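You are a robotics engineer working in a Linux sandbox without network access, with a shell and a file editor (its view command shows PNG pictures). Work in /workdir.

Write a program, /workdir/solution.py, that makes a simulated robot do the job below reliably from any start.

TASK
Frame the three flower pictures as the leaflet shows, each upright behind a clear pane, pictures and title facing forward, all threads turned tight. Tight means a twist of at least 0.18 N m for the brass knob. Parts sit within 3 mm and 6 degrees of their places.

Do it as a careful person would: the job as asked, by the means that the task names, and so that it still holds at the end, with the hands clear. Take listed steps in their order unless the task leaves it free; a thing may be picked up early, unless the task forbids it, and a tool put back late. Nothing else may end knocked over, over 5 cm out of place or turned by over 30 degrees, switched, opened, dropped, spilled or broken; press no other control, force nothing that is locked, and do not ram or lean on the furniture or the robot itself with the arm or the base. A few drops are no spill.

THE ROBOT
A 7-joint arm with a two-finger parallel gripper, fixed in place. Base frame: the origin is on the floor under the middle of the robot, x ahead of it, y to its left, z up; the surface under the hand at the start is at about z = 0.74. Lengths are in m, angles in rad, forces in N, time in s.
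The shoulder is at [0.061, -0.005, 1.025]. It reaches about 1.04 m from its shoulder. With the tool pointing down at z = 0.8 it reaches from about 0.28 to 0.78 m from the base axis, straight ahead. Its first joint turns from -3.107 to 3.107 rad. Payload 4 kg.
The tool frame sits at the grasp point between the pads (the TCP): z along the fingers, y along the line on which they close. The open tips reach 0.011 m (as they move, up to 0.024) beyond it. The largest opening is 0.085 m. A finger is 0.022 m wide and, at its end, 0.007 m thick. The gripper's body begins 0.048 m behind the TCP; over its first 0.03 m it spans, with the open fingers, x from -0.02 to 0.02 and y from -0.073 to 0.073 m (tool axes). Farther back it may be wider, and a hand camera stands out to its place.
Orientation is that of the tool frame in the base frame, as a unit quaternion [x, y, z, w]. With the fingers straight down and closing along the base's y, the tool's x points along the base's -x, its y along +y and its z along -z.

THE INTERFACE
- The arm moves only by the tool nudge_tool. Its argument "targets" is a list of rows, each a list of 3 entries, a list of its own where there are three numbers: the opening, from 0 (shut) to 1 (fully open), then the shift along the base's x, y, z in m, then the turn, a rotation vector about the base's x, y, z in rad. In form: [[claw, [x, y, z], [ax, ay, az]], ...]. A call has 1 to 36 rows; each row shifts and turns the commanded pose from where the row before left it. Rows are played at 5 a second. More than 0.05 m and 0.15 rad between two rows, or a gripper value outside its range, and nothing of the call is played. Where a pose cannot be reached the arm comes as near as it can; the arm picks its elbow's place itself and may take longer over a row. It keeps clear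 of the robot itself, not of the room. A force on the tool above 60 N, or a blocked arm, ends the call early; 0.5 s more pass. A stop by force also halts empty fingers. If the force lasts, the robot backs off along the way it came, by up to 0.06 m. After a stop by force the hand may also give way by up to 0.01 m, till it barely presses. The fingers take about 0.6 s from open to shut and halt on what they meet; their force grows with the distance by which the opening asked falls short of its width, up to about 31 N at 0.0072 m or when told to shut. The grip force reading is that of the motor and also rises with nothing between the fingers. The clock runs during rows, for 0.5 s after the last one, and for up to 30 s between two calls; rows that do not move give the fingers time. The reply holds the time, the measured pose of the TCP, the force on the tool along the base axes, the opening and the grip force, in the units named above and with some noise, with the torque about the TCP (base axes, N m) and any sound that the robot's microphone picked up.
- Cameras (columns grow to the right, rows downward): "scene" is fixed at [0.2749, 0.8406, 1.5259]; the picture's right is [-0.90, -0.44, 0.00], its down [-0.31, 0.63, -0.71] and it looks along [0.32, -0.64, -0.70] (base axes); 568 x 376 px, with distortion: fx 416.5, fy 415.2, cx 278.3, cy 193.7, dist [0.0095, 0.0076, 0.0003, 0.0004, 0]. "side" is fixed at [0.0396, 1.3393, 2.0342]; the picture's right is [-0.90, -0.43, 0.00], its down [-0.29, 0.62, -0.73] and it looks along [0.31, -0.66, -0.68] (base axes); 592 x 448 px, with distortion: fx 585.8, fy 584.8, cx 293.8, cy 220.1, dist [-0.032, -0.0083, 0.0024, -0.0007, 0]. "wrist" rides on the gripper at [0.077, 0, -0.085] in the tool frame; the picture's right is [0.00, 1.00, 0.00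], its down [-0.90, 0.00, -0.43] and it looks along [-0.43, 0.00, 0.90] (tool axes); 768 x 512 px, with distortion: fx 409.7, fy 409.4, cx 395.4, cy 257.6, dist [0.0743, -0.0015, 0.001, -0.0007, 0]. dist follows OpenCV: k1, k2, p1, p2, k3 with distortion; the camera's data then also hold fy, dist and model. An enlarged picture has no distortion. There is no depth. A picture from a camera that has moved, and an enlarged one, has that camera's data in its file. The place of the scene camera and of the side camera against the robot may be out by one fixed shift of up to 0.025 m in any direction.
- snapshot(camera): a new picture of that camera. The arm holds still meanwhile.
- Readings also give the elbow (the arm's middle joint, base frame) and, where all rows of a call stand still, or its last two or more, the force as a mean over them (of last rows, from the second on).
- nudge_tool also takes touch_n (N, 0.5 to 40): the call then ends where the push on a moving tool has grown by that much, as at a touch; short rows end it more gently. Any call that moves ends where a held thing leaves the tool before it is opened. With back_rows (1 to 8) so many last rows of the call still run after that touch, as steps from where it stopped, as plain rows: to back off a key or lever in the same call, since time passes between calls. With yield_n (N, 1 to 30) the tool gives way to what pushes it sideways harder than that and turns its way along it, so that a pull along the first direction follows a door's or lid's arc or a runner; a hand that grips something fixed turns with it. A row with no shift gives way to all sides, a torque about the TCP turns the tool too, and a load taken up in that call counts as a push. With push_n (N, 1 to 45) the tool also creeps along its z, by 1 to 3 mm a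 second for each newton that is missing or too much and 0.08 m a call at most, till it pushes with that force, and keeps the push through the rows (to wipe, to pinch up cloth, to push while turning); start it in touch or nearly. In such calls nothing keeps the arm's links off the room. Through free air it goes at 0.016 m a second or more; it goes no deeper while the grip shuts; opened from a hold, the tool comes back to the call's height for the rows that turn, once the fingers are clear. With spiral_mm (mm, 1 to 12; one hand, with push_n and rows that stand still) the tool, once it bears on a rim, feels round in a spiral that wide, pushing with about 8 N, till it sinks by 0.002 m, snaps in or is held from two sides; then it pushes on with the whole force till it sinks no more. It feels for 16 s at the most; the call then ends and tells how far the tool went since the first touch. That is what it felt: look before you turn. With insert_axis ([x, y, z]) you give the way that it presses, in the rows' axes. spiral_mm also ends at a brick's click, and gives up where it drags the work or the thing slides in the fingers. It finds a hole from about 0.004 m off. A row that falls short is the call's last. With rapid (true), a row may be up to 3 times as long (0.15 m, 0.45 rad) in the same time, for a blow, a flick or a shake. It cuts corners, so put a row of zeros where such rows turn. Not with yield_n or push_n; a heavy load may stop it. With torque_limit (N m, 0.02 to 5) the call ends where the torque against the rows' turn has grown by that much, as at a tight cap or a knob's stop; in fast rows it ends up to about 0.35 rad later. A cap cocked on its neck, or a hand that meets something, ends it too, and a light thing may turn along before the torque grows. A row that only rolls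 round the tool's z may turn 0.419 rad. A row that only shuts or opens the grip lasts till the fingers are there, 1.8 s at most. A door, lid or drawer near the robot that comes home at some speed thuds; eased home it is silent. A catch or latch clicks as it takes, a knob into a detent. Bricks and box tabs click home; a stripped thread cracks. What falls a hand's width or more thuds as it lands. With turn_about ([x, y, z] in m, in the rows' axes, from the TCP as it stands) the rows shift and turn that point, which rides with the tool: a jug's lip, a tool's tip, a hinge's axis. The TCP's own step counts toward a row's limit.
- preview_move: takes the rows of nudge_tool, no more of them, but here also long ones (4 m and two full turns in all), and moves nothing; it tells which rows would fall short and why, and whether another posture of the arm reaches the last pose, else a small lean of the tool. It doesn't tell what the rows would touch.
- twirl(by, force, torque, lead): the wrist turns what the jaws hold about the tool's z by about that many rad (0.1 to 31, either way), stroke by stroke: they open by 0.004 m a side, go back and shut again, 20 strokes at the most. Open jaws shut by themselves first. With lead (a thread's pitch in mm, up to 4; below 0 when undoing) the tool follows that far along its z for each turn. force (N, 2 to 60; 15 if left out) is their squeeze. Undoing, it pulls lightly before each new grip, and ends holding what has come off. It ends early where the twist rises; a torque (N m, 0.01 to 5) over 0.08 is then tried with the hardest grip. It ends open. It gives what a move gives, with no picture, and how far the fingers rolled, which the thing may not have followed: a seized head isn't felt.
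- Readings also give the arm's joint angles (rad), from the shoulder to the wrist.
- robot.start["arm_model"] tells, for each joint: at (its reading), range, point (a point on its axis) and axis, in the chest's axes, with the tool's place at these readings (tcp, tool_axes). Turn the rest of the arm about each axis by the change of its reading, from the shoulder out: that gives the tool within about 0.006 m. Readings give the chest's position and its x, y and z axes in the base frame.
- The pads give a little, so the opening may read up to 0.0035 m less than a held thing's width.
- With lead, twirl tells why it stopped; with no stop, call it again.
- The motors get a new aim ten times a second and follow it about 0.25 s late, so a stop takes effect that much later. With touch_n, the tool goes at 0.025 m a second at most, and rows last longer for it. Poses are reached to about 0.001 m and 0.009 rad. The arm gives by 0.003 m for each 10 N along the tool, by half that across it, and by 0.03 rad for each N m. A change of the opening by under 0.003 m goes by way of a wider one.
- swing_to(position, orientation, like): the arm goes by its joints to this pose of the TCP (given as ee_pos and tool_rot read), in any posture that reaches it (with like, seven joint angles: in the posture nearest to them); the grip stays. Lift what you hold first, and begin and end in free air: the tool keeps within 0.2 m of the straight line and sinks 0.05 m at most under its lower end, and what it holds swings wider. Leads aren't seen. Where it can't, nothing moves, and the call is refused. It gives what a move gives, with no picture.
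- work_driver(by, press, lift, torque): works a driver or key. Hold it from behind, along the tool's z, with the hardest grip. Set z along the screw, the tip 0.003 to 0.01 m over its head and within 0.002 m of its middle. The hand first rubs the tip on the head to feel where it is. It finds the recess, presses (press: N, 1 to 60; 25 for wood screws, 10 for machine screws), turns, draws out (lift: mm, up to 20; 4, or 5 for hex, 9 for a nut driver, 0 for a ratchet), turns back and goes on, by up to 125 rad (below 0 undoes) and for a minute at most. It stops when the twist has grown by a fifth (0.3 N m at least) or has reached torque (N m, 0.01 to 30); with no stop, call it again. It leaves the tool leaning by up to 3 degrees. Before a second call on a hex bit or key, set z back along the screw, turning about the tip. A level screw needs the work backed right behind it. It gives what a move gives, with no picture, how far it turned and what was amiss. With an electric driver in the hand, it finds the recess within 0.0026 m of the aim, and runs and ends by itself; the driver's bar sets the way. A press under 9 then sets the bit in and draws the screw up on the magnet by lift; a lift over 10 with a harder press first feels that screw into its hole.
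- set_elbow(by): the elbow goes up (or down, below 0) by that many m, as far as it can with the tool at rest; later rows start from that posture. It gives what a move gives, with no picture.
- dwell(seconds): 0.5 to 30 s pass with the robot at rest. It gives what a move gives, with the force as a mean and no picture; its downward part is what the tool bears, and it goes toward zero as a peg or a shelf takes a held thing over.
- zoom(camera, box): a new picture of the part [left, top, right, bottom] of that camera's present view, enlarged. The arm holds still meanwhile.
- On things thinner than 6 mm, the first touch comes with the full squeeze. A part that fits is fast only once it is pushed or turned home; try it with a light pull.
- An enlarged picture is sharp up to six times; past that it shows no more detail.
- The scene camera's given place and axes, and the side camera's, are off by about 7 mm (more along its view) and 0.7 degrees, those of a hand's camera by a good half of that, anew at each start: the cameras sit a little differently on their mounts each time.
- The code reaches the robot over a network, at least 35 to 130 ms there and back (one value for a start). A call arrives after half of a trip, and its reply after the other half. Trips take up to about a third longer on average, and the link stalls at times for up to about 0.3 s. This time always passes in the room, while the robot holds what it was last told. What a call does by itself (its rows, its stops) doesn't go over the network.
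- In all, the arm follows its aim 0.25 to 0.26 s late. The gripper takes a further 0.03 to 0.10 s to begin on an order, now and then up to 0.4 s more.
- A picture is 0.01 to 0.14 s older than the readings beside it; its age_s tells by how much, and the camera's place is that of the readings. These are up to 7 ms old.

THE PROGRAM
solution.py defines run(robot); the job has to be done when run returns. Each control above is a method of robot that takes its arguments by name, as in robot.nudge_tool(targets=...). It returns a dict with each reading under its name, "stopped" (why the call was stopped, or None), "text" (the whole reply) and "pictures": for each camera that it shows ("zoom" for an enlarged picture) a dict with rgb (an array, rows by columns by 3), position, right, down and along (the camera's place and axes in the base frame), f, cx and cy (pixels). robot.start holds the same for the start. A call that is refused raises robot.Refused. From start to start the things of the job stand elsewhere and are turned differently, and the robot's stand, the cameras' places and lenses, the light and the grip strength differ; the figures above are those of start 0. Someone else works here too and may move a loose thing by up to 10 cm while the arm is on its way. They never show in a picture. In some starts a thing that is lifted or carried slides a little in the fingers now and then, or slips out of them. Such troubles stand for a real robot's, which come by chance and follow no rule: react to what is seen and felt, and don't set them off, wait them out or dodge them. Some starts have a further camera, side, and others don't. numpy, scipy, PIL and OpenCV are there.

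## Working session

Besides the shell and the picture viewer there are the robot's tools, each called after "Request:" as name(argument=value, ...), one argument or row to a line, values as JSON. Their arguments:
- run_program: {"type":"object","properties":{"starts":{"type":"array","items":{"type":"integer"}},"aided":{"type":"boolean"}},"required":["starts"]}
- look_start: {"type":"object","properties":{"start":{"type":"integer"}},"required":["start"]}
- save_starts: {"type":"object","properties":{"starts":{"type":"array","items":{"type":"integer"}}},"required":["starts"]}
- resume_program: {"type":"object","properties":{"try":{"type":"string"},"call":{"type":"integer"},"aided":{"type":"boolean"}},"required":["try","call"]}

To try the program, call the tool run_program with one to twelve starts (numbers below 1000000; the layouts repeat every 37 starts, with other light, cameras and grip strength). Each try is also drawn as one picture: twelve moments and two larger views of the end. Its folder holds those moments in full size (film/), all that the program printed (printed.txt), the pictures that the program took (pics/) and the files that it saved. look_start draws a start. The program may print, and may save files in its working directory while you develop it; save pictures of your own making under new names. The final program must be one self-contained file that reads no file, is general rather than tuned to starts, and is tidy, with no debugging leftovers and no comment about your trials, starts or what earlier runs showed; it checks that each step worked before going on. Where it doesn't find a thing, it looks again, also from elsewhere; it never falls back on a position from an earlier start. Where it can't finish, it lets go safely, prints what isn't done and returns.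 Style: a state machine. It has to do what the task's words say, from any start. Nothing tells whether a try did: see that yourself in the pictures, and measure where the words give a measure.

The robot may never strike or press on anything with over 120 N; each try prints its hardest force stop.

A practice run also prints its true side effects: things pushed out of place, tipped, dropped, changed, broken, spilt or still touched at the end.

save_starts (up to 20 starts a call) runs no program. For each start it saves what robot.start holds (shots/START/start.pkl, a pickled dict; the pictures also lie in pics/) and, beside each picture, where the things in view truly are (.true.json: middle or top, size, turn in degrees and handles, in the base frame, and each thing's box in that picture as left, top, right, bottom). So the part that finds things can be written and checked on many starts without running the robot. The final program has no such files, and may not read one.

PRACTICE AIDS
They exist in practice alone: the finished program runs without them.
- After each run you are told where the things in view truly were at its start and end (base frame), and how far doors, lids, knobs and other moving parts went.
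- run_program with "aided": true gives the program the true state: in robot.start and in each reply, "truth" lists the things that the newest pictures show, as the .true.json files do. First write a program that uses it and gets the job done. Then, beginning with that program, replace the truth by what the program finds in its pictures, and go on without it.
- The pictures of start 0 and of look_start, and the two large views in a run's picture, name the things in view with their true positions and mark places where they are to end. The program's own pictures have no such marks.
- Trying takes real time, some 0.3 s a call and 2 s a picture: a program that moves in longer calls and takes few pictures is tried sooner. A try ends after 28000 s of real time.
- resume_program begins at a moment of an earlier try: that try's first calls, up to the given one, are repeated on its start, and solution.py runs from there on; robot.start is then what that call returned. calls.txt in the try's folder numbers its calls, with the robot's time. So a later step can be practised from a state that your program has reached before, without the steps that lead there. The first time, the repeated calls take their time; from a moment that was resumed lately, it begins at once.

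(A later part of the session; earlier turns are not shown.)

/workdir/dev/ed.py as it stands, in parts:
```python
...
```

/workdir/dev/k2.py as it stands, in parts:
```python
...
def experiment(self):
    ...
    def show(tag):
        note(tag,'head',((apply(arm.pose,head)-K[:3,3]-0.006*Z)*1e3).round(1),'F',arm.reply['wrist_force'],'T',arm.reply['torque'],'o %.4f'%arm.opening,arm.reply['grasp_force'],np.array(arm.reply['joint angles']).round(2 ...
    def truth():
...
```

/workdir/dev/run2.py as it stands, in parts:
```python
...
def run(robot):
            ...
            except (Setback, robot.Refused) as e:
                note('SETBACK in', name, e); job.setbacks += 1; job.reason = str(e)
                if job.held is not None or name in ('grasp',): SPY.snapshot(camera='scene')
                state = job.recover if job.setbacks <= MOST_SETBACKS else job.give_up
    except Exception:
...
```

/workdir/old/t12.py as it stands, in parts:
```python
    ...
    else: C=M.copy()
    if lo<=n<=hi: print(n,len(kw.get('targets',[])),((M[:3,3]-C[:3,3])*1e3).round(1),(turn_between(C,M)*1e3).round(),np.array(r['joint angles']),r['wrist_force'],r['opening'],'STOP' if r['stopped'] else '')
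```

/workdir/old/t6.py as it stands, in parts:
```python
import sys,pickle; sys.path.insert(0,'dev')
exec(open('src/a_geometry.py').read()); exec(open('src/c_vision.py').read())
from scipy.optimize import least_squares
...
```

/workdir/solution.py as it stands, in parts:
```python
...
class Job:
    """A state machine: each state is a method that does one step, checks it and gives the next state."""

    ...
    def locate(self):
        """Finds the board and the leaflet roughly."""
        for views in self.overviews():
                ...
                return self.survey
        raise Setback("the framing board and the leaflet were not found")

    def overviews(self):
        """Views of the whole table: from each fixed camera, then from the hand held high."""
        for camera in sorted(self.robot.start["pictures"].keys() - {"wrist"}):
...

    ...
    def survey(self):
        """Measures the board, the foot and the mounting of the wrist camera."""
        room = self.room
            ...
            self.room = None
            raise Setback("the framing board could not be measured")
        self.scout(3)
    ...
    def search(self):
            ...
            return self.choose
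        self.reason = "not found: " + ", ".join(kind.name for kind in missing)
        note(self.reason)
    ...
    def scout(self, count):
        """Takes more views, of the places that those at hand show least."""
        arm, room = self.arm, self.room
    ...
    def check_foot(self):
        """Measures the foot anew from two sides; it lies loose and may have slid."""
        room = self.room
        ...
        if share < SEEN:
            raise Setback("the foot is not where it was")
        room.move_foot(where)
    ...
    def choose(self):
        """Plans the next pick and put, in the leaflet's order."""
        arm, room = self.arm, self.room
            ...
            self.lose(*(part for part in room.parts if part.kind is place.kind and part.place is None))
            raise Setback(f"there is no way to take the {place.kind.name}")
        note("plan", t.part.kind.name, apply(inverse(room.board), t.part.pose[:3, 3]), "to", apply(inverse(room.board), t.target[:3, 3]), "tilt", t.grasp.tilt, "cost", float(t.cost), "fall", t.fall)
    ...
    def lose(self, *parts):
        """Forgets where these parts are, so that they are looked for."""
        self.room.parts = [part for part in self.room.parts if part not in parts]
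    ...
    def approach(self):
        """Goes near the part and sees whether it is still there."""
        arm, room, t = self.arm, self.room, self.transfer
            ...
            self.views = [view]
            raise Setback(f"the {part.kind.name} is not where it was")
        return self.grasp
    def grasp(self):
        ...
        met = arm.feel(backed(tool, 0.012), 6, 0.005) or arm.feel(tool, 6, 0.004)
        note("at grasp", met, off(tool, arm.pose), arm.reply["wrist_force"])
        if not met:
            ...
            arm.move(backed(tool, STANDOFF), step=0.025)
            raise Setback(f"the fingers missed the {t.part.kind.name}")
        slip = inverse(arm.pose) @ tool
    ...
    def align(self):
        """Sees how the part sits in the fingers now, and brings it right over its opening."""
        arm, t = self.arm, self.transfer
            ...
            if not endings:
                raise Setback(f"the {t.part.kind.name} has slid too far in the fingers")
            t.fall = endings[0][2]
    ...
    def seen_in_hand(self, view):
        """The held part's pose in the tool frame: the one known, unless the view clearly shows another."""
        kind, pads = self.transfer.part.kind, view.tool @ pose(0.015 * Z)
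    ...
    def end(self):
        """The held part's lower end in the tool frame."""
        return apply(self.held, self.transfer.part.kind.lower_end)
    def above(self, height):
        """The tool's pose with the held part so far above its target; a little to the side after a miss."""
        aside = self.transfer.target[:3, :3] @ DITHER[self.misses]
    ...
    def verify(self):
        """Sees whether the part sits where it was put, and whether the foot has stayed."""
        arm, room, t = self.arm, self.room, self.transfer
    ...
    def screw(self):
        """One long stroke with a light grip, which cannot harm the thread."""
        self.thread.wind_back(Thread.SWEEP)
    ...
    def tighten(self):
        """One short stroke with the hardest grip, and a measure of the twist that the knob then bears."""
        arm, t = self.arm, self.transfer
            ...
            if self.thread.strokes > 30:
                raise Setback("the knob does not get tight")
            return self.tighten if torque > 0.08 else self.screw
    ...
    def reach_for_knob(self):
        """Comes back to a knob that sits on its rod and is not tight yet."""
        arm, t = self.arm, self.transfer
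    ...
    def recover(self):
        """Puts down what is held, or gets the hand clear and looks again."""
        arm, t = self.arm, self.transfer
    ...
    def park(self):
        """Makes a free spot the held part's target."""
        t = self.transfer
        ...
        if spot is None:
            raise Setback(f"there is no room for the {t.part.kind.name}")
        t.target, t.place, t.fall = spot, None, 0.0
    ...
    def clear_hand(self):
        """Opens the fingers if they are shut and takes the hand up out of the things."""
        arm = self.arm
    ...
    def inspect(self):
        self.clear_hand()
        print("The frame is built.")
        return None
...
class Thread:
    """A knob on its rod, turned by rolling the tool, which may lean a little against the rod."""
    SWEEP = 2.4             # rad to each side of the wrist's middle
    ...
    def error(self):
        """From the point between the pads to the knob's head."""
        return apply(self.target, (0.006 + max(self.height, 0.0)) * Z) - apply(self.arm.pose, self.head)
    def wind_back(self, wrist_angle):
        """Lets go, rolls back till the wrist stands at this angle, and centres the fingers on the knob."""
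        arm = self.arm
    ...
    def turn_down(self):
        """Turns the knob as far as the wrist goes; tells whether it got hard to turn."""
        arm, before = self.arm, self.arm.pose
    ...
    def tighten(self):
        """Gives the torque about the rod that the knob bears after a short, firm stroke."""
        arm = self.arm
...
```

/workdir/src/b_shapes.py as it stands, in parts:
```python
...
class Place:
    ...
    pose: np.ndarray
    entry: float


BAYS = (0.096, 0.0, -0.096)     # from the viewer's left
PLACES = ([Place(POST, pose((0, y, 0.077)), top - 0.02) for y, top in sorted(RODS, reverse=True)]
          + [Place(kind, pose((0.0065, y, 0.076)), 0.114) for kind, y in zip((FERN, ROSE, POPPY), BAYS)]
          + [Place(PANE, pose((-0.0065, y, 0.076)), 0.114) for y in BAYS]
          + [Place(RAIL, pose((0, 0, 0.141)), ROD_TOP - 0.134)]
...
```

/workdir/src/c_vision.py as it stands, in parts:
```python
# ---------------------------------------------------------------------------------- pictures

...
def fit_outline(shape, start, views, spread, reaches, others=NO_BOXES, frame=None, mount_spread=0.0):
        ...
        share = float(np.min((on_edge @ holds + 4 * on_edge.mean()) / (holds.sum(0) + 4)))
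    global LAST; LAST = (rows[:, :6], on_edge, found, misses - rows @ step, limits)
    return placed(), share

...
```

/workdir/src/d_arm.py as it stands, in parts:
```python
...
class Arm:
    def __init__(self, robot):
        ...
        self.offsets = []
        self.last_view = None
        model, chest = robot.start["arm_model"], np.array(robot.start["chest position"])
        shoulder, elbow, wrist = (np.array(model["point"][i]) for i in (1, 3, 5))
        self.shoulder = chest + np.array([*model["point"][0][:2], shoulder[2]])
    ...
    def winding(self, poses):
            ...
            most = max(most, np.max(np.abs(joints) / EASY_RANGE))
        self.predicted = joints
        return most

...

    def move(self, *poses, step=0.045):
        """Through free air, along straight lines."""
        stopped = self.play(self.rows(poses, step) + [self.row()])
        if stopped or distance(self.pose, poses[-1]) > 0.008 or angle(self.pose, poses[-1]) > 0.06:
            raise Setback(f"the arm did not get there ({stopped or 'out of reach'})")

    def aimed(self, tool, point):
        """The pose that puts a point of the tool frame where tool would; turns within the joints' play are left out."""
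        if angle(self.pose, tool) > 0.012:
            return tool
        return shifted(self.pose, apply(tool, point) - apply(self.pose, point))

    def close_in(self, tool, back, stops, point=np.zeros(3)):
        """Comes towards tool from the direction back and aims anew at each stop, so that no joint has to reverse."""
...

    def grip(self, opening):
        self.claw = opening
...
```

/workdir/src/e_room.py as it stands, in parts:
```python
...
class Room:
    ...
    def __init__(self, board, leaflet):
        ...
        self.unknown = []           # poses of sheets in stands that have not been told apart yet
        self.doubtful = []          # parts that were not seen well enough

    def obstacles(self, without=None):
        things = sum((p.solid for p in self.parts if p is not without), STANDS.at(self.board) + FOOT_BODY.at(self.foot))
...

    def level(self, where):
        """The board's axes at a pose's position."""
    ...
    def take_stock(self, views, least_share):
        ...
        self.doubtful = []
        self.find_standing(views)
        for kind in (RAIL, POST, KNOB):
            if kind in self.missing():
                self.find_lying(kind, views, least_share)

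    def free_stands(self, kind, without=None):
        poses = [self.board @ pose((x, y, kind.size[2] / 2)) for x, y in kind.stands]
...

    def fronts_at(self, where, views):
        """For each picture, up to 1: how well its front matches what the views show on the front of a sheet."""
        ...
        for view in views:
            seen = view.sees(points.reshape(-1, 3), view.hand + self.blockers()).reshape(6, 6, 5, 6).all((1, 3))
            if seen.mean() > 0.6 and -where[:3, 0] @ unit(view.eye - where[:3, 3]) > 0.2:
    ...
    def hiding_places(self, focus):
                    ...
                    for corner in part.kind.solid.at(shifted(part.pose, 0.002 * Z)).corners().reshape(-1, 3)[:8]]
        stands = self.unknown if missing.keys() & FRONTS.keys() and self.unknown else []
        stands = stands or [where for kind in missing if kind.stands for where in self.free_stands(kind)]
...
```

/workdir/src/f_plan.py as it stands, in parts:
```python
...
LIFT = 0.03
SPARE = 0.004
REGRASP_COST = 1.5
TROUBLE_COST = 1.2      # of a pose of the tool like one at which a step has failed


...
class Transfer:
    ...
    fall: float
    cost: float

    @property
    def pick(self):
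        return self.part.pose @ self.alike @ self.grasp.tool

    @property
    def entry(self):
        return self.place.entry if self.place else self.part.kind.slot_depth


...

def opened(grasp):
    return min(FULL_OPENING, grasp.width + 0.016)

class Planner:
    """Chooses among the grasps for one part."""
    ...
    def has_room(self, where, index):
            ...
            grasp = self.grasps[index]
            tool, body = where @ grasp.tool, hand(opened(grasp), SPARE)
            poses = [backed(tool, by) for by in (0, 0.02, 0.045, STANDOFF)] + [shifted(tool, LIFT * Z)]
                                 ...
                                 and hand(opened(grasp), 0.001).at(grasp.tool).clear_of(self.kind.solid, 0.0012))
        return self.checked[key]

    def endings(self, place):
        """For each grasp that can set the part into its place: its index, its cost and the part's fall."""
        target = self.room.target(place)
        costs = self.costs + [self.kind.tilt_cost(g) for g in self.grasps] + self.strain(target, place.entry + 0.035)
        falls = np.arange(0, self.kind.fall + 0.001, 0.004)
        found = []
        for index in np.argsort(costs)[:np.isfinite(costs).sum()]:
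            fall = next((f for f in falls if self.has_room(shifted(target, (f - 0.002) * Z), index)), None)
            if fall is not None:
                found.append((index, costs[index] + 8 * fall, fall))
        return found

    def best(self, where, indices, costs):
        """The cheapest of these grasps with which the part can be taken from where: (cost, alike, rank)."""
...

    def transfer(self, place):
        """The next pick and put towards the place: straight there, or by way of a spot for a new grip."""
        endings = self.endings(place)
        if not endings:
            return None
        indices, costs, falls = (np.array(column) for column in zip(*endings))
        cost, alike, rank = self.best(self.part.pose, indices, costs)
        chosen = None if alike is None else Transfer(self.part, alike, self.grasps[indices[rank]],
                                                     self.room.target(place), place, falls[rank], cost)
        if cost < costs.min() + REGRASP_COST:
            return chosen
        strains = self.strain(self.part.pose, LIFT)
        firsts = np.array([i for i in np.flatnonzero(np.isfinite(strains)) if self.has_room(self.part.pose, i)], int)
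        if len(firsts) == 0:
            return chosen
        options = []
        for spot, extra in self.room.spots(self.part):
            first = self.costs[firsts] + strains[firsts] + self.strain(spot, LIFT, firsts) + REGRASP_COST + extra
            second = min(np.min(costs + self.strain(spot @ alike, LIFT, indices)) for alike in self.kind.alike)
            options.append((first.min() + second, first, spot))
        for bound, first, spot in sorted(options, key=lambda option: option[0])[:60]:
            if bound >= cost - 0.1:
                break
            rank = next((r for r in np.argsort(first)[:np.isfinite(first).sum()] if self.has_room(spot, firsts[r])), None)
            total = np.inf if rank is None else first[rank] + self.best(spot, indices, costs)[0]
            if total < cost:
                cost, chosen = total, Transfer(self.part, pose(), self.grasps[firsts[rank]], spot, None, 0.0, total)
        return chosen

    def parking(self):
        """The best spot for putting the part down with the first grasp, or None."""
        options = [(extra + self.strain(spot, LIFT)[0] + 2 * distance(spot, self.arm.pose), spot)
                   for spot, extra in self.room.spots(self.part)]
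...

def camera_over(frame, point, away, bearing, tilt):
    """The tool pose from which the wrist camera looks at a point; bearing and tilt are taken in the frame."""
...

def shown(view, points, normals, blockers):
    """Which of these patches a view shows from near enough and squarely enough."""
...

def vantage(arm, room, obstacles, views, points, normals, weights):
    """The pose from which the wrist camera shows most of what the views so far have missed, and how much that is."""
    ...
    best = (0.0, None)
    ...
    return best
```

```bash
cd /workdir && for s in 1 5 16; do echo == $s; grep -E " (put|plan|SETBACK|check foot) " runs/014_start$s/notes.txt | cut -c1-130 | awk '/plan/{p=$4" "$5" "$(NF-4)" f"$NF;next} {print p, "::", $0}' | sed 's/#[0-9]* t[0-9]*//' | head -18; done
```

```text
== 1
post [-0.153 75 f0.000 ::  put 0.577 [0.1 -0.5 -0.1 | 0 -0 2] foot 0.801 [-0.5 -0.0 0.0 | 0 -0 -2] 0.001
post [-0.153 75 f0.000 ::  put 0.587 [-0.2 -0.0 0.4 | 1 -0 -8] foot 0.839 [-0.1 -0.3 0.0 | -0 0 -0] 0.000
post [-0.153 90 f0.000 ::  SETBACK in carry the arm did not get there (stopped in row 30: the held thing left the tool; the commanded pose is now th
post [-0.153 90 f0.000 ::  put 0.848 [0.2 -0.5 -0.2 | -0 -0 0] foot 0.854 [0.4 -0.3 0.0 | 0 0 -1] 0.001
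post [-0.149 10 f0.000 ::  put 0.848 [-0.1 -0.5 -0.3 | -1 1 -7] foot 0.898 [0.3 -0.1 -0.0 | -0 -0 -2] 0.001
post [-0.127 75 f0.000 ::  put 0.871 [-1.1 0.4 0.4 | -1 1 1] foot 0.798 [1.1 -0.6 0.0 | -0 -0 -0] 0.001
post [-0.173 55 f0.000 ::  put 0.753 [-0.3 0.0 -0.7 | -2 -1 1] foot 0.708 [-0.2 0.5 0.0 | -0 0 -0] 0.001
fern picture 60 f0.048 ::  put 0.932 [-0.0 -0.0 0.1 | -0 0 4] foot 0.833 [-0.7 0.3 0.0 | 0 -0 -1] 0.001
fern picture 60 f0.048 ::  SETBACK in check_foot there is no way for the arm
fern picture 60 f0.048 ::  SETBACK in check_foot there is no way for the arm
fern picture 60 f0.048 ::  SETBACK in check_foot there is no way for the arm
fern picture 60 f0.048 ::  SETBACK in check_foot there is no way for the arm
fern picture 60 f0.048 ::  SETBACK in check_foot there is no way for the arm
fern picture 60 f0.048 ::  SETBACK in check_foot there is no way for the arm
fern picture 60 f0.048 ::  SETBACK in check_foot there is no way for the arm
fern picture 60 f0.048 ::  SETBACK in check_foot there is no way for the arm
fern picture 60 f0.048 ::  SETBACK in check_foot there is no way for the arm
fern picture 60 f0.048 ::  SETBACK in check_foot there is no way for the arm
== 5
post [-0.153 65 f0.000 ::  put 0.597 [0.3 0.1 -0.4 | -1 1 5] foot 0.826 [0.5 -0.5 0.0 | -0 -0 1] 0.001
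post [-0.154 65 f0.000 ::  put 0.848 [0.8 0.5 -0.8 | 2 -2 -2] foot 0.848 [0.1 -0.2 0.0 | -0 -0 1] 0.000
post [-0.153 65 f0.000 ::  put 0.828 [0.5 -0.5 -0.5 | -1 -2 1] foot 0.857 [0.1 -0.3 -0.0 | -0 -0 1] 0.000
post [-0.153 65 f0.000 ::  put 0.616 [0.6 0.1 0.0 | 0 0 5] foot 0.813 [0.0 0.2 -0.0 | -0 -0 2] 0.000
fern picture 60 f0.048 ::  SETBACK in approach the fern picture is not where it was
fern picture 60 f0.048 ::  put 0.909 [0.2 0.0 0.4 | -0 1 4] foot 0.771 [-0.0 -0.1 -0.0 | -0 -0 4] 0.001
rose picture 60 f0.028 ::  SETBACK in approach the rose picture is not where it was
rose picture 20 f0.024 ::  put 1.000 [-0.4 0.0 0.7 | -0 -5 -2] foot 0.901 [-0.3 0.3 0.0 | -0 -0 2] 0.001
poppy picture 60 f0.048 ::  put 0.985 [0.2 -0.0 0.2 | 0 -2 -6] foot 0.702 [0.1 -0.7 0.0 | 0 0 -10] 0.002
poppy picture 60 f0.048 ::  check foot 0.829 [0.4 -0.1 0.0 | -0 -0 2]
pane [ 25 f0.044 ::  put 0.920 [-0.6 0.0 0.3 | -0 -6 -6] foot 0.916 [-0.8 0.4 0.0 | 0 0 -1] 0.001
pane [ 25 f0.024 ::  put 0.920 [-1.0 0.0 0.2 | -0 -8 -6] foot 0.887 [-0.6 0.6 -0.0 | 0 0 -1] 0.001
pane [ 25 f0.024 ::  check foot 0.854 [-0.1 0.3 0.0 | 0 0 -1]
pane [-0.04 20 f0.044 ::  put 1.000 [-1.0 0.0 0.8 | -0 -4 -1] foot 0.835 [-0.8 0.4 0.0 | -0 -0 0] 0.001
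top rail -15 f0.000 ::  put 0.815 [0.2 -0.4 -1.1 | -2 0 -2] foot 0.764 [-0.3 -1.2 -0.0 | 0 0 -3] 0.001
top rail 55 f0.000 ::  put 0.756 [0.6 -0.6 1.0 | -4 -0 2] foot 0.938 [-0.9 0.3 0.0 | -0 -0 1] 0.001
knob [-0.198 20 f0.000 ::  SETBACK in carry the arm did not swing round (it found no way there; nothing moved)
knob [-0.198 20 f0.000 ::  put 0.878 [-0.2 0.2 -0.6 | -0 -0 -0] foot 0.942 [0.6 -0.0 0.0 | 0 0 -0] 0.001
== 16
post [-0.153 75 f0.000 ::  put 0.585 [0.5 0.5 0.4 | 1 0 -8] foot 0.683 [0.8 0.2 0.0 | -0 0 -1] 0.001
post [-0.153 75 f0.000 ::  put 0.801 [-0.4 0.3 0.8 | 2 5 4] foot 0.714 [0.8 -0.3 0.0 | 0 0 1] 0.001
post [-0.152 90 f0.000 ::  put 0.793 [0.3 -1.0 0.4 | 1 2 4] foot 0.646 [2.5 -0.6 0.0 | -0 -0 -5] 0.003
post [-0.152 90 f0.000 ::  check foot 0.864 [-0.1 0.1 0.0 | -0 0 0]
post [-0.143 0 f0.000 ::  SETBACK in carry the arm did not swing round (it found no way there; nothing moved)
post [-0.143 0 f0.000 ::  put 0.788 [1.3 -0.4 -1.3 | -1 0 -1] foot 0.789 [0.7 -0.8 0.0 | 0 0 2] 0.001
post [-0.143 15 f0.000 ::  put 0.819 [-0.2 -0.5 0.2 | 1 0 1] foot 0.865 [-0.3 -0.0 0.0 | -0 0 1] 0.000
post [-0.152 90 f0.000 ::  put 0.791 [0.3 0.0 0.3 | 1 3 -2] foot 0.749 [2.4 -0.8 0.0 | -0 -0 -1] 0.003
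post [-0.152 90 f0.000 ::  check foot 0.867 [0.3 0.0 0.0 | -0 0 1]
post [-0.143 5 f0.000 ::  put 0.729 [-0.4 0.1 -0.9 | -1 0 -1] foot 0.801 [-0.4 -0.3 -0.0 | 0 0 2] 0.001
fern picture 60 f0.048 ::  put 1.000 [0.6 0.0 0.6 | -0 -3 4] foot 0.641 [0.6 0.5 0.0 | 0 0 1] 0.001
rose picture 60 f0.028 ::  SETBACK in approach the rose picture is not where it was
rose picture 20 f0.024 ::  put 1.000 [0.5 0.0 0.6 | 0 -7 3] foot 0.866 [-0.3 0.1 0.0 | 0 0 1] 0.000
poppy picture 25 f0.048 ::  put 0.666 [-0.7 -0.0 0.0 | -0 3 4] foot 0.851 [-0.4 0.3 0.0 | 0 0 2] 0.001
pane [-0.041 15 f0.044 ::  put 1.000 [-0.5 0.0 0.5 | -0 -1 -4] foot 0.884 [-0.5 0.2 0.0 | 0 0 1] 0.001
pane [ 20 f0.024 ::  put 0.945 [-0.4 0.0 0.2 | -0 -3 -11] foot 0.910 [-0.4 0.3 0.0 | 0 0 1] 0.001
pane [ 25 f0.044 ::  put 0.973 [0.5 0.0 0.2 | 0 -4 1] foot 0.905 [-0.3 0.2 0.0 | 0 0 2] 0.001
pane [ 25 f0.044 ::  SETBACK in choose there is no way to take the top rail
```

View /workdir/runs/014_start5/film/08_520s.png

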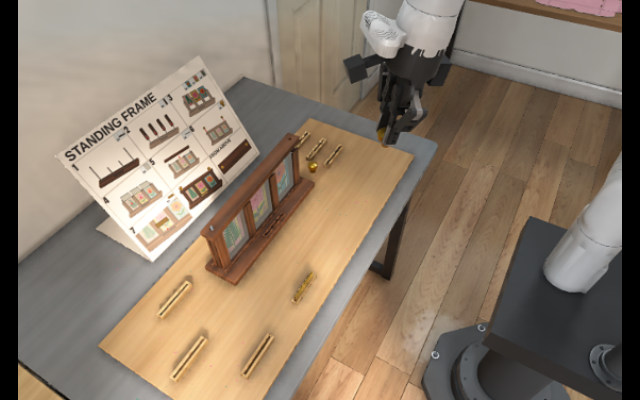

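```bash
cd /workdir && cat > /tmp/e1.py <<'E'
exec(open('/workdir/dev/ed.py').read())
sub('src/c_vision.py',"    global LAST; LAST = (rows[:, :6], on_edge, found, misses - rows @ step, limits)\n","")
# ---- arm
sub('src/d_arm.py',"        self.last_view = None\n","        self.last_view = None\n        self.wary = False           # set once the arm has met something where it expected free air\n")
sub('src/d_arm.py',"        self.predicted = joints\n","")
between('src/d_arm.py',"    def move(self","    def aimed(",'''    def move(self, *poses, step=0.045):
        """Through free air, along straight lines."""
        stopped = self.play(self.rows(poses, step) + [self.row()], **(dict(touch_n=15) if self.wary else {}))
        if stopped:
            self.wary |= "left the tool" not in stopped
            raise Setback(f"the arm was {stopped}")
        self.expect(poses[-1])

    def expect(self, tool):
        if distance(self.pose, tool) > 0.008 or angle(self.pose, tool) > 0.06:
            raise Setback("the arm fell short")

''')
between('src/d_arm.py',"    def close_in(","    def grip(",'''    def feel(self, tool, force, step=0.005, point=np.zeros(3)):
        """Goes slowly to a pose, and tells whether it met something on the way."""
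        met = bool(self.play(self.rows([self.aimed(tool, point)], step), touch_n=force))
        if not met:
            self.expect(tool)
        return met

    def close_in(self, tool, back, stops, point=np.zeros(3)):
        """Feels towards tool from the direction back and aims anew at each stop, so that no joint has to reverse."""
        return any(self.feel(shifted(tool, stop * back), 6, point=point) for stop in stops)

''')
# ---- shapes
sub('src/b_shapes.py',"    cost: float\n\n\n@dataclass(eq=False)\nclass Kind","""    cost: float
    play: float = 0.016     # by which the fingers open wider than the part

    @property
    def opening(self):
        return min(FULL_OPENING, self.width + self.play)


@dataclass(eq=False)
class Kind""")
# ---- room
sub('src/e_room.py',"    def level(self, where):",'''    def unfilled(self):
        return [place for place in PLACES if all(part.place is not place for part in self.parts)]

    def loose(self, *kinds):
        return [part for part in self.parts if part.kind in kinds and part.place is None]

    def before(self, place):
        """The room as it will be when the first place of this kind has its turn."""
        room, turn_of = copy.copy(self), [p.kind for p in PLACES].index(place.kind)
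        room.parts = [Part(p.kind, self.target(p), p) for p in PLACES[:turn_of]] + self.loose(*(p.kind for p in PLACES[turn_of:]))
        return room

    def level(self, where):''')
sub('src/e_room.py',"        self.find_standing(views)\n","        self.find_standing(views)\n        self.find_placed(views, least_share)\n")
sub('src/e_room.py',"        self.doubtful = []          # parts that were not seen well enough\n","        self.doubtful = []          # parts that were not seen well enough\n        self.tried = []             # places to which a part has been brought\n")
sub('src/e_room.py',"    def free_stands(self",'''    def fit_upright(self, kind, start, views, without=None):
        """Fits a part that stands about so, and may sit too high."""
        return fit_outline(kind, start, views, [0.002, 0.002, 0.004, 0.01, 0.01, 0.03], [0.003, 0.002, 0.001, 0.001],
                           self.blockers(without))

    def find_placed(self, views, least_share):
        """A part that was lost on the way to its place may sit in it, or be stuck part of the way in."""
        for place in self.tried:
            if place.kind in self.missing() and place in self.unfilled():
                kind, target = place.kind, self.target(place)
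                fits = [self.fit_upright(kind, shifted(target, rise * Z), views) for rise in np.arange(0, place.entry + 0.003, 0.005)]
                where, share = max(fits, key=lambda fit: fit[1] - distance(fit[0], target))
                note("placed?", kind.name, round(share, 2), off(target, where))
                if len(views) > 1 and share > least_share and np.linalg.norm((where - target)[:2, 3]) < 0.004:
                    self.parts.append(Part(kind, target, place) if place.seats(target, where) else Part(kind, where))

    def free_stands(self''')
sub('src/b_shapes.py',"    entry: float\n\n","""    entry: float

    def seats(self, target, where):
        \"\"\"Whether a part at this pose has gone in; a knob has once it sits on its thread.\"\"\"
        return np.all(np.abs(where - target)[:3, 3] < (0.003, 0.003, 0.008 if self.kind is KNOB else 0.003))

""")
sub('src/e_room.py',"        stands = self.unknown if missing","""        patches += [(corner, Z, 30) for place in self.unfilled() if place.kind in missing and place in self.tried
                    for corner in place.kind.solid.at(shifted(self.target(place), 0.002 * Z)).corners()[0, 1::2]]
        stands = self.unknown if missing""")
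# ---- plan
between('src/f_plan.py',"def opened(grasp):","class Planner","")
sub('src/f_plan.py',"SPARE = 0.004\n","NARROW_PLAY = 0.007     # for the fingers, where a part lies close to something\n")
between('src/f_plan.py',"            tool, body = where @ grasp.tool","        return self.checked[key]",'''            tool, spare = where @ grasp.tool, grasp.play / 4
            poses = [backed(tool, by) for by in (0, 0.02, 0.045, STANDOFF)] + [shifted(tool, LIFT * Z)]
            self.checked[key] = (hand(grasp.width, spare).at(tool).clear_of(self.obstacles, 0.0012)
                                 and hand(grasp.opening, spare).at(poses).clear_of(self.obstacles, 0.0012)
                                 and hand(grasp.opening, 0.001).at(grasp.tool).clear_of(self.kind.solid, 0.0012))
''')
between('src/f_plan.py',"    def transfer(self, place):","    def parking(self):",'''    def transfer(self, place):
        """The next pick and put towards the place: straight there, or by way of a spot for a new grip."""
        indices, costs, falls = self.endings(place)
        cost, alike, rank = self.best(self.part.pose, indices, costs)
        straight = None if alike is None else Transfer(self.part, alike, self.grasps[indices[rank]],
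                                                       self.room.target(place), place, falls[rank], cost)
        if cost < costs.min(initial=np.inf) + REGRASP_COST:
            return straight
        return self.detour(place, self, cost) or straight

    def detour(self, place, later, limit=np.inf):
        """The pick and put to a spot from which the later planner can bring the part to its place, if under the limit."""
        indices, costs, _ = later.endings(place)
        strains = self.strain(self.part.pose, LIFT)
        firsts = np.array([i for i in np.flatnonzero(np.isfinite(strains)) if self.has_room(self.part.pose, i)], int)
        if len(firsts) == 0 or len(indices) == 0:
            return None
        options, chosen = [], None
        for spot, extra in self.room.spots(self.part):
            first = self.costs[firsts] + strains[firsts] + self.strain(spot, LIFT, firsts) + REGRASP_COST + extra
            second = min(np.min(costs + later.strain(spot @ alike, LIFT, indices)) for alike in self.kind.alike)
            options.append((first.min() + second, first, spot))
        for bound, first, spot in sorted(options, key=lambda option: option[0])[:60]:
            if bound >= limit - 0.1:
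                break
            rank = next((r for r in np.argsort(first)[:np.isfinite(first).sum()] if self.has_room(spot, firsts[r])), None)
            total = np.inf if rank is None else first[rank] + later.best(spot, indices, costs)[0]
            if total < limit:
                limit, chosen = total, Transfer(self.part, pose(), self.grasps[firsts[rank]], spot, None, 0.0, total)
        return chosen

''')
between('src/f_plan.py',"    def endings(self, place):","    def best(self",'''    def endings(self, place):
        """The grasps that can set the part into its place, the best first: their indices, costs and the part's falls."""
        target = self.room.target(place)
        costs = self.costs + [self.kind.tilt_cost(g) for g in self.grasps] + self.strain(target, place.entry + 0.035)
        falls = np.full(len(costs), np.inf)
        for index in np.flatnonzero(np.isfinite(costs)):
            falls[index] = next((fall for fall in np.arange(0, self.kind.fall + 0.001, 0.004)
                                 if self.has_room(shifted(target, (fall - 0.002) * Z), index)), np.inf)
        costs += 8 * falls
        indices = np.argsort(costs)[:np.isfinite(costs).sum()]
        return indices, costs[indices], falls[indices]

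''')
sub('src/f_plan.py',"def camera_over(frame","""def next_transfer(arm, room, place, troubles):
    \"\"\"The best pick and put towards filling the place, or None.\"\"\"
    for grasps in (place.kind.grasps, narrow(place.kind)):
        options = [Planner(arm, room, part, troubles, grasps).transfer(place) for part in room.loose(place.kind)]
        if any(options):
            return min(filter(None, options), key=lambda option: option.cost)
    return None


def early_transfer(arm, room, troubles):
    \"\"\"A pick and put for a part that the hand could hardly get at once the frame stands before it, or None.\"\"\"
    for part in room.loose(RAIL, KNOB):
        place = next(place for place in PLACES if place.kind is part.kind)
        later = Planner(arm, room.before(place), part)
        plan = later.transfer(place)
        limit = plan.cost - EARLY_COST if plan else np.inf
        for grasps in (part.kind.grasps, narrow(part.kind)):
            transfer = Planner(arm, room, part, troubles, grasps).detour(place, later, limit)
            if transfer:
                return transfer
    return None


def narrow(kind):
    return [replace(grasp, play=NARROW_PLAY, cost=grasp.cost + 1) for grasp in kind.grasps]


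# ---------------------------------------------------------------------------------- places to look from

def camera_over(frame""")
sub('src/f_plan.py',"REGRASP_COST = 1.5\n","REGRASP_COST = 1.5\nEARLY_COST = 1.0\n")
sub('src/f_plan.py',"def shown(view","""def stance(arm, obstacles, frame, point, away, bearing, tilt):
    \"\"\"The easy pose that comes nearest to looking at a point of the frame in this way.\"\"\"
    options = []
    for farther, aside, steeper in itertools.product((0, -0.05, 0.05), range(-60, 61, 15), range(-45, 46, 15)):
        tool = camera_over(frame, apply(frame, np.array(point)), away + farther, bearing + aside, tilt - steeper)
        options.append((abs(farther) / 0.1 + abs(aside) / 40 + abs(steeper) / 40 + arm.strain(tool), tool))
    for cost, tool in sorted(options, key=lambda option: option[0]):
        if np.isfinite(cost) and hand(arm.claw).at(tool).clear_of(obstacles, 0.02):
            return tool
    raise Setback("there is no place to look from")


def shown(view""")
between('src/f_plan.py',"def vantage(",None,'''def vantage(arm, room, obstacles, views, points, normals, weights):
    """The easy pose from which the wrist camera shows most of what the views so far have missed."""
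    random, blockers = np.random.default_rng(len(views)), room.blockers()
    weights = weights * 0.25 ** sum(shown(view, points, normals, blockers) for view in views)
    ahead, options = unit((room.board[:3, 3] - arm.shoulder)[:2]), []
    for point in points[random.choice(len(points), 400, p=weights / weights.sum())]:
        bearing = np.degrees(np.arctan2(*(point - arm.shoulder)[1::-1])) + random.uniform(-70, 70)
        tool = camera_over(pose(), point, random.uniform(0.25, 0.42), bearing, random.uniform(-15, 75))
        tool = tool @ pose(-random.uniform(0, 0.1) * X)
        strain, facing = arm.strain(tool), unit((backed(tool, arm.hand_length)[:3, 3] - arm.shoulder)[:2]) @ ahead
        if strain < 1 and facing > 0.3 and hand(arm.claw).at(tool).clear_of(obstacles, 0.02):
            gain = weights[shown(arm.last_view.moved_to(tool), points, normals, blockers)].sum()
            options.append((gain * (1 - 0.4 * strain - 0.3 * distance(tool, arm.pose)), tool))
    if not options:
        raise Setback("there is no place to look from")
    return max(options, key=lambda option: option[0])[1]


''')
E
python /tmp/e1.py && cat > src/g_job.py <<'E'
# ---------------------------------------------------------------------------------- turning a knob

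PITCH = 0.001
TIGHT = 0.24            # N m


class Thread:
    """A knob on its rod, turned by rolling the tool, which may lean a little against the rod."""
    SWEEP = 2.4             # rad to each side of the wrist's middle

    def __init__(self, arm, target, held, height):
        self.arm, self.target, self.height = arm, target, height
        self.head = apply(held, 0.006 * Z)      # in the tool frame, on its axis
        self.width = arm.opening
        self.level = arm.pose[:3, 1]            # the line on which the fingers close square to the rod
        self.strokes = 0

    def error(self):
        """From the point between the pads to the knob's head."""
        return apply(self.target, (0.006 + max(self.height, 0.0)) * Z) - apply(self.arm.pose, self.head)

    def wind_back(self, wrist_angle):
        """Lets go, rolls back till the wrist stands at this angle, and centres the fingers on the knob."""
        arm = self.arm
        arm.grip(self.width + 0.012)
        before = self.error()
        arm.roll(arm.wrist_angle - wrist_angle)
        arm.play([arm.row((before + self.error()) / 2)])
        note("   back", before * 1e3, self.error() * 1e3, arm.wrist_angle)

    def turn_down(self):
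        """Turns the knob as far as the wrist goes; tells whether it got hard to turn."""
        arm, before = self.arm, self.arm.pose
        arm.grip(self.width - 0.0012)
        by = max(arm.wrist_angle + self.SWEEP, 0.4)
        seated = arm.roll(by, shift=-PITCH * by / (2 * np.pi) * Z * (self.height > 0), torque_limit=0.1)
        turned = (turn_between(before, arm.pose) @ before[:3, 2]) % (2 * np.pi)
        self.height -= PITCH * min(turned, by) / (2 * np.pi)
        self.strokes += 1
        note("   down", by, turned, self.height * 1e3, self.error() * 1e3, arm.reply["wrist_force"], arm.reply["torque"], arm.opening, arm.reply["grasp_force"], seated)
        return bool(seated)

    def has_taken(self):
        """Tries with a light pull whether the thread holds the knob."""
        arm, before = self.arm, self.arm.pose
        taken = arm.feel(shifted(before, 0.008 * Z), 3, 0.0015)
        note("pull", taken, off(before, arm.pose, pose(before[:3, 3])), arm.reply["wrist_force"])
        return taken

    def tighten(self):
        """Gives the torque about the rod that the knob bears after a short, firm stroke."""
        arm = self.arm
        closing = arm.pose[:3, 1]
        past = np.arctan2(np.cross(self.level, closing) @ arm.pose[:3, 2], self.level @ closing)
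        past = (past + np.pi / 2) % np.pi - np.pi / 2
        options = arm.wrist_angle + past + 0.3 + np.array([-np.pi, 0, np.pi])
        self.wind_back(options[np.abs(options).argmin()])
        idle = arm.torque(4)
        arm.grip(0.0)
        stopped = arm.roll(0.6, step=0.04, torque_limit=TIGHT + 0.05)
        note("   firm", stopped, arm.wrist_angle, self.error() * 1e3, arm.reply["wrist_force"], arm.reply["torque"], arm.opening, idle)
        self.strokes += 1
        return float((arm.torque(4) - idle) @ self.target[:3, 2])


# ---------------------------------------------------------------------------------- the job

LOOKING_CLAW = 0.022    # with the fingers so, they hide little and their edges show the camera's mounting
# Ways of looking: the point looked at, its distance, and the tool's bearing and tilt in degrees.
BOARD_LOOKS = (((-0.06, -0.25, 0), 0.40, 0, 25), ((-0.02, 0, 0.02), 0.32, 75, 50), ((-0.06, 0, 0), 0.40, 0, 25),
               ((-0.06, 0.24, 0), 0.40, 15, 30), ((-0.02, 0.02, 0.02), 0.30, -35, 10))
FOOT_LOOKS = (((-0.02, -0.06, 0.05), 0.34, 0, 45), ((-0.02, 0.06, 0.05), 0.34, 45, 45))
FRAME_LOOKS = (((-0.02, 0.03, 0.09), 0.34, 0, 75), ((-0.02, -0.03, 0.09), 0.36, 0, 45))
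LOOSE_THINGS = Boxes.spanning((-0.33, 0.2, -0.5, 0.5, 0, 0.12))     # room kept for parts whose place is not known
DITHER = ((0, 0, 0), (-0.0015, 0, 0), (0.0015, 0, 0), (0, 0.0015, 0), (0, -0.0015, 0))
MOST_SETBACKS = 12      # on the way to one place
MOST_VIEWS = 24         # in one search


class Job:
    """A state machine: each state is a method that does one step, checks it and gives the next state."""

    def __init__(self, robot):
        self.robot = robot
        self.arm = Arm(robot)
        self.room = None
        self.views = []             # of the wrist camera, since things last changed
        self.focus = None           # where a part was lost
        self.transfer = None
        self.held = None            # the held part's pose in the tool frame
        self.misses = 0             # of the opening, with the part that is held
        self.foot_in_doubt = False
        self.thread = None          # the knob that is being turned
        self.tight = []             # the places of the knobs that are tight
        self.troubles = []          # poses of the tool at which a step has failed
        self.setbacks = 0
        self.reason = None

    def run(self):
        state = self.locate
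        while state:
            try:
                state = state()
            except (Setback, self.robot.Refused) as setback:
                state = self.after(setback)

    def after(self, setback):
        self.setbacks, self.reason = self.setbacks + 1, str(setback)
        return self.recover if self.setbacks <= MOST_SETBACKS + 3 * self.holding() else self.give_up

    # Finding things.

    def locate(self):
        """Finds the board and the leaflet roughly."""
        for views in self.overviews():
            match, board = find_board(views, self.arm.shoulder)
            seen, share = fit_outline(PLAIN_FIXTURE, board, views, [0.02] * 3 + [0.01, 0.01, 0.03],
                                      [0.012, 0.008, 0.006, 0.004, 0.003])
            contrast, leaflet = find_leaflet(views, seen)
            note("locate", match, share, contrast, leaflet[:3, 3])
            if match > 0.3 and share > SEEN and contrast > 0.1:
                self.room = Room(board, leaflet)
                return self.survey
        raise Setback("the framing board and the leaflet were not found")

    def overviews(self):
        """Views of the whole table: from each fixed camera, then from the hand held high."""
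        for camera in sorted(self.robot.start["pictures"].keys() - {"wrist"}):
            yield [View(self.robot.snapshot(camera=camera)["pictures"][camera], np.zeros(6))]
        arm, views = self.arm, []
        arm.move(shifted(arm.pose, max(0.0, arm.shoulder[2] + 0.1 - arm.pose[2, 3]) * Z))
        for bearing in (-1.0, -0.35, 0.35, 1.0):
            arm.swing(np.array([bearing, -0.2, 0, 1.3, 0, 1.3, 0]))
            views.append(arm.look())
        yield views

    def look_from(self, tool):
        self.arm.travel(tool, self.wide_berth())
        return self.arm.look()

    def wide_berth(self):
        """Readies the hand for looking, and gives what it has to keep clear of meanwhile."""
        self.arm.claw = LOOKING_CLAW
        return self.room.obstacles() + LOOSE_THINGS.at(self.room.board)

    def look_at(self, frame, looks):
        return [self.look_from(stance(self.arm, self.wide_berth(), frame, *look)) for look in looks]

    def scout(self, count):
        """Takes more views, of the places that those at hand show least."""
        for _ in range(count):
            self.views.append(self.look_from(vantage(self.arm, self.room, self.wide_berth(), self.views,
                                                     *self.room.hiding_places(self.focus))))

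    def survey(self):
        """Measures the board, the foot and the mounting of the wrist camera."""
        room = self.room
        self.views = self.look_at(room.board, BOARD_LOOKS)
        room.board = find_board(self.views, self.arm.shoulder)[1]
        share = room.measure(self.views)
        note("survey", share, self.arm.mount * 1e3, room.tint)
        if share < SEEN:
            self.room = None
            raise Setback("the framing board could not be measured")
        self.scout(3)
        return self.search

    def search(self):
        """Finds the missing parts in the views at hand, or looks for them from more places."""
        room = self.room
        if self.views:
            room.take_stock(self.views, 0.68 if len(self.views) < MOST_VIEWS / 2 else 0.5)
        missing = room.missing()
        if not missing:
            self.focus = None
            return self.choose
        self.reason = "not found: " + ", ".join(kind.name for kind in missing)
        note(self.reason)
        if len(self.views) >= MOST_VIEWS:
            return self.give_up
        self.scout(2)
        return self.search

    def lose(self, *parts):
        """Forgets where these parts are, so that they are looked for."""
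        self.room.parts = [part for part in self.room.parts if part not in parts]
        self.views, self.focus = [], parts[0].pose[:3, 3] if parts else None

    def check_foot(self):
        """Measures the foot anew from two sides; it lies loose and may have slid."""
        room = self.room
        where, share = room.fit_foot(self.look_at(room.foot, FOOT_LOOKS), [0.012, 0.008, 0.005, 0.003, 0.002, 0.0015, 0.001, 0.001])
        note("check foot", share, off(room.foot, where))
        if share < SEEN:
            raise Setback("the foot is not where it was")
        room.move_foot(where)
        self.foot_in_doubt = False
        return self.choose

    # Taking a part.

    def open_places(self):
        return [place for place in PLACES if place in self.room.unfilled() or place.kind is KNOB and place not in self.tight]

    def choose(self):
        """Plans the next pick and put, in the leaflet's order."""
        arm, room, places = self.arm, self.room, self.open_places()
        if self.setbacks > MOST_SETBACKS:
            return self.give_up
        if self.foot_in_doubt:
            return self.check_foot
        if room.missing():
            return self.search
        if not places:
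            return self.inspect
        place = places[0]
        if place not in room.unfilled():
            return self.reach_for_knob
        early = early_transfer(arm, room, self.troubles) if place is PLACES[0] else None
        self.transfer = t = early or next_transfer(arm, room, place, self.troubles)
        if t is None:
            self.lose(*room.loose(place.kind))
            raise Setback(f"there is no way to take the {place.kind.name}")
        note("plan", "EARLY" if early else "", t.part.kind.name, apply(inverse(room.board), t.part.pose[:3, 3]), "to", apply(inverse(room.board), t.target[:3, 3]), "tilt", t.grasp.tilt, "cost", float(t.cost), "fall", float(t.fall), t.grasp.play)
        return self.approach

    def approach(self):
        """Goes near the part and sees whether it is still there."""
        arm, room, t = self.arm, self.room, self.transfer
        part, arm.claw = t.part, t.grasp.opening
        self.troubles.append(t.pick)
        arm.travel(backed(t.pick, STANDOFF), room.obstacles(), then=[t.pick, shifted(t.pick, LIFT * Z)])
        view = arm.look()
        seen, share = fit_outline(part.kind, part.pose, [view], [0.004, 0.004, 0.0003, 0.002, 0.002, 0.03],
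                                  [0.004, 0.003, 0.002, 0.001, 0.001], room.blockers(part), room.level(part.pose))
        note("seen", share, off(part.pose, seen, room.level(part.pose)))
        if share > SEEN:
            part.pose = seen
        elif self.setbacks < 2 or share < 0.3:
            self.lose(part)
            self.views = [view]
            raise Setback(f"the {part.kind.name} is not where it was")
        return self.grasp

    def take(self, tool):
        """Goes in by feel and grips the part; backs out again where that fails."""
        arm, t = self.arm, self.transfer
        met = arm.close_in(tool, -tool[:3, 2], (0.045, 0.028, 0.012, 0))
        note("at grasp", met, off(tool, arm.pose), arm.reply["wrist_force"])
        if not met:
            arm.grip(0.0)
        note("gripped", arm.opening, arm.reply["grasp_force"], off(tool, arm.pose), arm.reply["wrist_force"])
        if not self.holding():
            arm.grip(t.grasp.opening)
            self.lose(*self.room.loose_near(t.part))
            arm.move(backed(tool, STANDOFF), step=0.025)
            raise Setback(f"the fingers missed the {t.part.kind.name}")

    def grasp(self):
        """Grips the part and lifts it."""
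        arm, t = self.arm, self.transfer
        self.take(t.pick)
        slip = inverse(arm.pose) @ t.pick
        self.held = twist(np.r_[slip[:3, 3] * (1, 0, 1), turn_between(pose(), slip) * Y]) @ inverse(t.grasp.tool)
        self.lift(self.hanging_free(arm.pose, LIFT))
        self.troubles.pop()
        return self.carry

    def holding(self):
        return self.arm.claw == 0 and abs(self.arm.opening - self.transfer.grasp.width) < 0.004

    def check_hold(self):
        if not self.holding():
            raise Setback(f"the {self.transfer.part.kind.name} slipped out of the fingers")

    @property
    def load(self):
        return self.transfer.part.kind.solid.at(self.held)

    def hanging_free(self, tool, least):
        """The pose, at least so far above this one, at which the held part hangs free."""
        obstacles = self.room.obstacles(self.transfer.part)
        poses = [shifted(tool, rise * Z) for rise in np.arange(least, 0.2, 0.004)]
        return next((above for above in poses if self.load.at(above).clear_of(obstacles, 0.008)), poses[0])

    def lift(self, tool):
        """Raises the held part by feel. One that does not come is let go."""
        arm, t = self.arm, self.transfer
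        if arm.feel(tool, 8) and self.holding():
            arm.grip(t.grasp.opening)
            self.foot_in_doubt = True
            raise Setback(f"the {t.part.kind.name} is stuck")
        self.check_hold()

    # Setting it in.

    def carry(self):
        t, room = self.transfer, self.room
        tool, self.misses = t.target @ inverse(self.held), 0
        self.troubles.append(tool)
        self.arm.travel(self.hanging_free(tool, t.entry + 0.02), room.obstacles(t.part), self.load, then=[shifted(tool, t.fall * Z)])
        if t.place and t.place not in room.tried:
            room.tried.append(t.place)
        return self.align

    def align(self):
        """Sees how the part sits in the fingers now, and brings it right over its opening."""
        arm, t = self.arm, self.transfer
        self.check_hold()
        held = self.seen_in_hand(arm.look())
        if held is not self.held:
            self.held, t.grasp = held, replace(t.grasp, tool=inverse(held))
            planner = Planner(arm, self.room, t.part, grasps=[t.grasp])
            falls = planner.endings(t.place)[2] if t.place else [0.0] * planner.has_room(t.target, 0)
            if len(falls) == 0:
                raise Setback(f"the {t.part.kind.name} has slid too far in the fingers")
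            t.fall = falls[0]
            arm.move(self.above(t.entry + 0.022), step=0.02)
        for stops in ((0.011, 0.005), (0.0035,), (0.0025,)):
            if arm.close_in(self.above(t.entry), Z, stops, self.end):
                return self.try_again
            note("over", *self.miss())
            if np.linalg.norm(self.offset()[:2]) < 0.0008:
                break
        return self.insert

    def seen_in_hand(self, view):
        """The held part's pose in the tool frame: the one known, unless the view clearly shows another."""
        kind, pads = self.transfer.part.kind, view.tool @ pose(0.015 * Z)
        known, blockers = view.tool @ self.held, self.room.blockers(self.transfer.part)

        def fit(start, reaches):
            return fit_outline(kind, start, [view], [0.003, 0.0004, 0.003, 0.004, 0.04, 0.004], reaches, blockers, pads)

        seen, share = fit(known, [0.003, 0.002, 0.001, 0.001])
        note("held", share, off(known, seen, pads), "end", off(known, seen, known @ pose(kind.lower_end)), self.arm.opening)
        if share < CLEARLY_SEEN or self.misses:
            slides = [twist((x, 0, z, 0, pivot, 0)) for x in (-0.006, 0, 0.006) for z in (-0.006, 0, 0.006, 0.012)
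                      for pivot in (-0.24, -0.12, 0, 0.12, 0.24)]
            other, better = max((fit(pads @ slide @ inverse(pads) @ known, [0.005, 0.003, 0.002, 0.001, 0.001])
                                 for slide in slides), key=lambda found: found[1])
            note("held?", better, off(known, other, pads), "end", off(known, other, known @ pose(kind.lower_end)))
            if better > share + (0.08 if self.misses else 0.2):
                seen, share = other, better
        change = apply(seen, kind.lower_end) - apply(known, kind.lower_end)
        moved = np.linalg.norm(change[:2]) > (0.001 if self.misses else 0.002) or abs(change[2]) > 0.004 \
            or np.linalg.norm(seen[:3, 2] - known[:3, 2]) > 0.035
        return inverse(view.tool) @ seen if share > SEEN and moved else self.held

    @property
    def end(self):
        """The held part's lower end in the tool frame."""
        return apply(self.held, self.transfer.part.kind.lower_end)

    def above(self, height):
        """The tool's pose with the held part so far above its target; a little to the side after a miss."""
        aside = self.transfer.target[:3, :3] @ DITHER[self.misses]
        return shifted(self.transfer.target, aside + height * Z) @ inverse(self.held)

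    def offset(self):
        return apply(self.arm.pose, self.end) - apply(self.above(0), self.end)

    def lower(self, height, force, step):
        """Lowers the held part by feel to this height above its target; tells whether it met something."""
        met = self.arm.feel(self.above(height), force, step, self.end)
        note("lower", height, met, *self.miss())
        self.check_hold()
        return met

    def miss(self):
        return (self.offset() @ self.room.foot[:3, :3] * 1e3).round(1), (turn_between(self.above(0), self.arm.pose) * 1e3).round(), self.arm.reply["wrist_force"], self.arm.reply["torque"]

    def insert(self):
        """Lowers the part; the height at which it meets something tells whether it went in."""
        t = self.transfer
        if t.part.kind is KNOB and t.place:
            went_in = self.lower(0.001, 3, 0.0015) and self.offset()[2] < t.entry - 0.0017
            return self.start_thread if went_in else self.try_again
        if t.entry < 0.02:
            self.lower(-0.003, 4, 0.0015)
            return self.release if self.offset()[2] < max(t.entry / 2, 0.003) else self.try_again
        if self.lower(t.entry - 0.008, 5, 0.002):
            return self.try_again
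        if self.lower(t.fall or 0.007, 10, 0.005):
            return self.release if self.offset()[2] < max(t.entry / 2, 0.016) else self.try_again
        if not t.fall:
            self.lower(-0.003, 5, 0.0015)
        return self.release

    def try_again(self):
        t = self.transfer
        self.foot_in_doubt |= t.place is not None
        self.lift(self.above(max(t.entry + 0.02, self.offset()[2] + 0.01)))
        if self.misses + 1 == len(DITHER):
            raise Setback(f"the {t.part.kind.name} does not go in")
        self.misses += 1
        return self.align

    def release(self):
        arm, t = self.arm, self.transfer
        arm.grip(t.grasp.opening)
        t.part.pose, t.part.place, self.held = t.target, t.place, None
        arm.move(backed(arm.pose, STANDOFF), step=0.025)
        return self.verify

    def verify(self):
        """Sees whether the part sits where it was put, and whether the foot has stayed."""
        room, t, view = self.room, self.transfer, self.arm.look()
        seen, share = room.fit_upright(t.part.kind, t.target, [view], t.part)
        foot, foot_share = room.fit_foot([view], [0.004, 0.002, 0.001, 0.001])
        slid = max(np.linalg.norm(apply(foot, y * Y) - apply(room.foot, y * Y)) for y in (-ROD_Y, ROD_Y))
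        note("put", share, off(t.target, seen), "foot", foot_share, off(room.foot, foot), slid)
        self.foot_in_doubt |= slid > 0.0015 or foot_share < 0.4
        if share < 0.5 or distance(seen, t.target) > 0.003:
            self.lose(t.part)
            raise Setback(f"the {t.part.kind.name} is not where it was put")
        self.troubles = [] if t.place else self.troubles[:-1]
        self.setbacks = 0 if t.place else self.setbacks + 0.5
        return self.choose

    # Turning a knob.

    def start_thread(self):
        """Gives the knob its first turn and tries whether the thread has taken it."""
        arm, t = self.arm, self.transfer
        self.thread, before = Thread(arm, t.target, self.held, self.offset()[2]), arm.wrist_angle
        self.thread.turn_down()
        if self.thread.has_taken():
            t.part.pose, t.part.place, self.held = t.target, t.place, None
            return self.screw
        arm.grip(0.0)
        self.lift(shifted(arm.pose, 0.012 * Z))
        arm.roll(arm.wrist_angle - before)
        return self.try_again

    def screw(self):
        """One long stroke with a light grip, which cannot harm the thread."""
        self.thread.wind_back(Thread.SWEEP)
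        seated = self.thread.turn_down()
        return self.tighten if seated or self.thread.height < -0.001 else self.screw

    def tighten(self):
        """One short stroke with the hardest grip, and a measure of the twist that the knob then bears."""
        torque = self.thread.tighten()
        note("torque", torque)
        self.check_hold()
        if torque >= TIGHT:
            self.tight.append(self.transfer.place)
            return self.release
        if self.thread.strokes > 30:
            raise Setback("the knob does not get tight")
        return self.tighten if torque > 0.08 else self.screw

    def reach_for_knob(self):
        """Comes back to a knob that sits on its rod and is not tight yet."""
        arm, room, place = self.arm, self.room, self.open_places()[0]
        part, target = next(part for part in room.parts if part.place is place), room.target(place)
        indices = Planner(arm, room, part, self.troubles).endings(place)[0]
        if len(indices) == 0:
            raise Setback("there is no way to reach the knob")
        grasp = KNOB.grasps[indices[0]]
        self.transfer, arm.claw = Transfer(part, pose(), grasp, target, place, 0.0, 0.0), grasp.opening
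        tool = shifted(target, 0.003 * Z) @ grasp.tool
        self.troubles.append(tool)
        arm.travel(backed(tool, STANDOFF), room.obstacles(), then=[tool])
        seen, share = room.fit_upright(KNOB, shifted(target, 0.003 * Z), [arm.look()], part)
        height = np.clip(seen[2, 3] - target[2, 3], 0, 0.006) if share > SEEN else 0.003
        self.take(shifted(target, height * Z) @ grasp.tool)
        self.thread = Thread(arm, target, inverse(grasp.tool), height)
        return self.screw

    # When a step has failed.

    def recover(self):
        """Puts down what is held, or gets the hand clear and looks again."""
        arm, t = self.arm, self.transfer
        if self.room is None or self.room.tint is None:
            return self.locate
        if self.held is not None and self.holding():
            return self.park
        if self.held is not None:
            t.part.pose, self.held = arm.pose @ self.held, None
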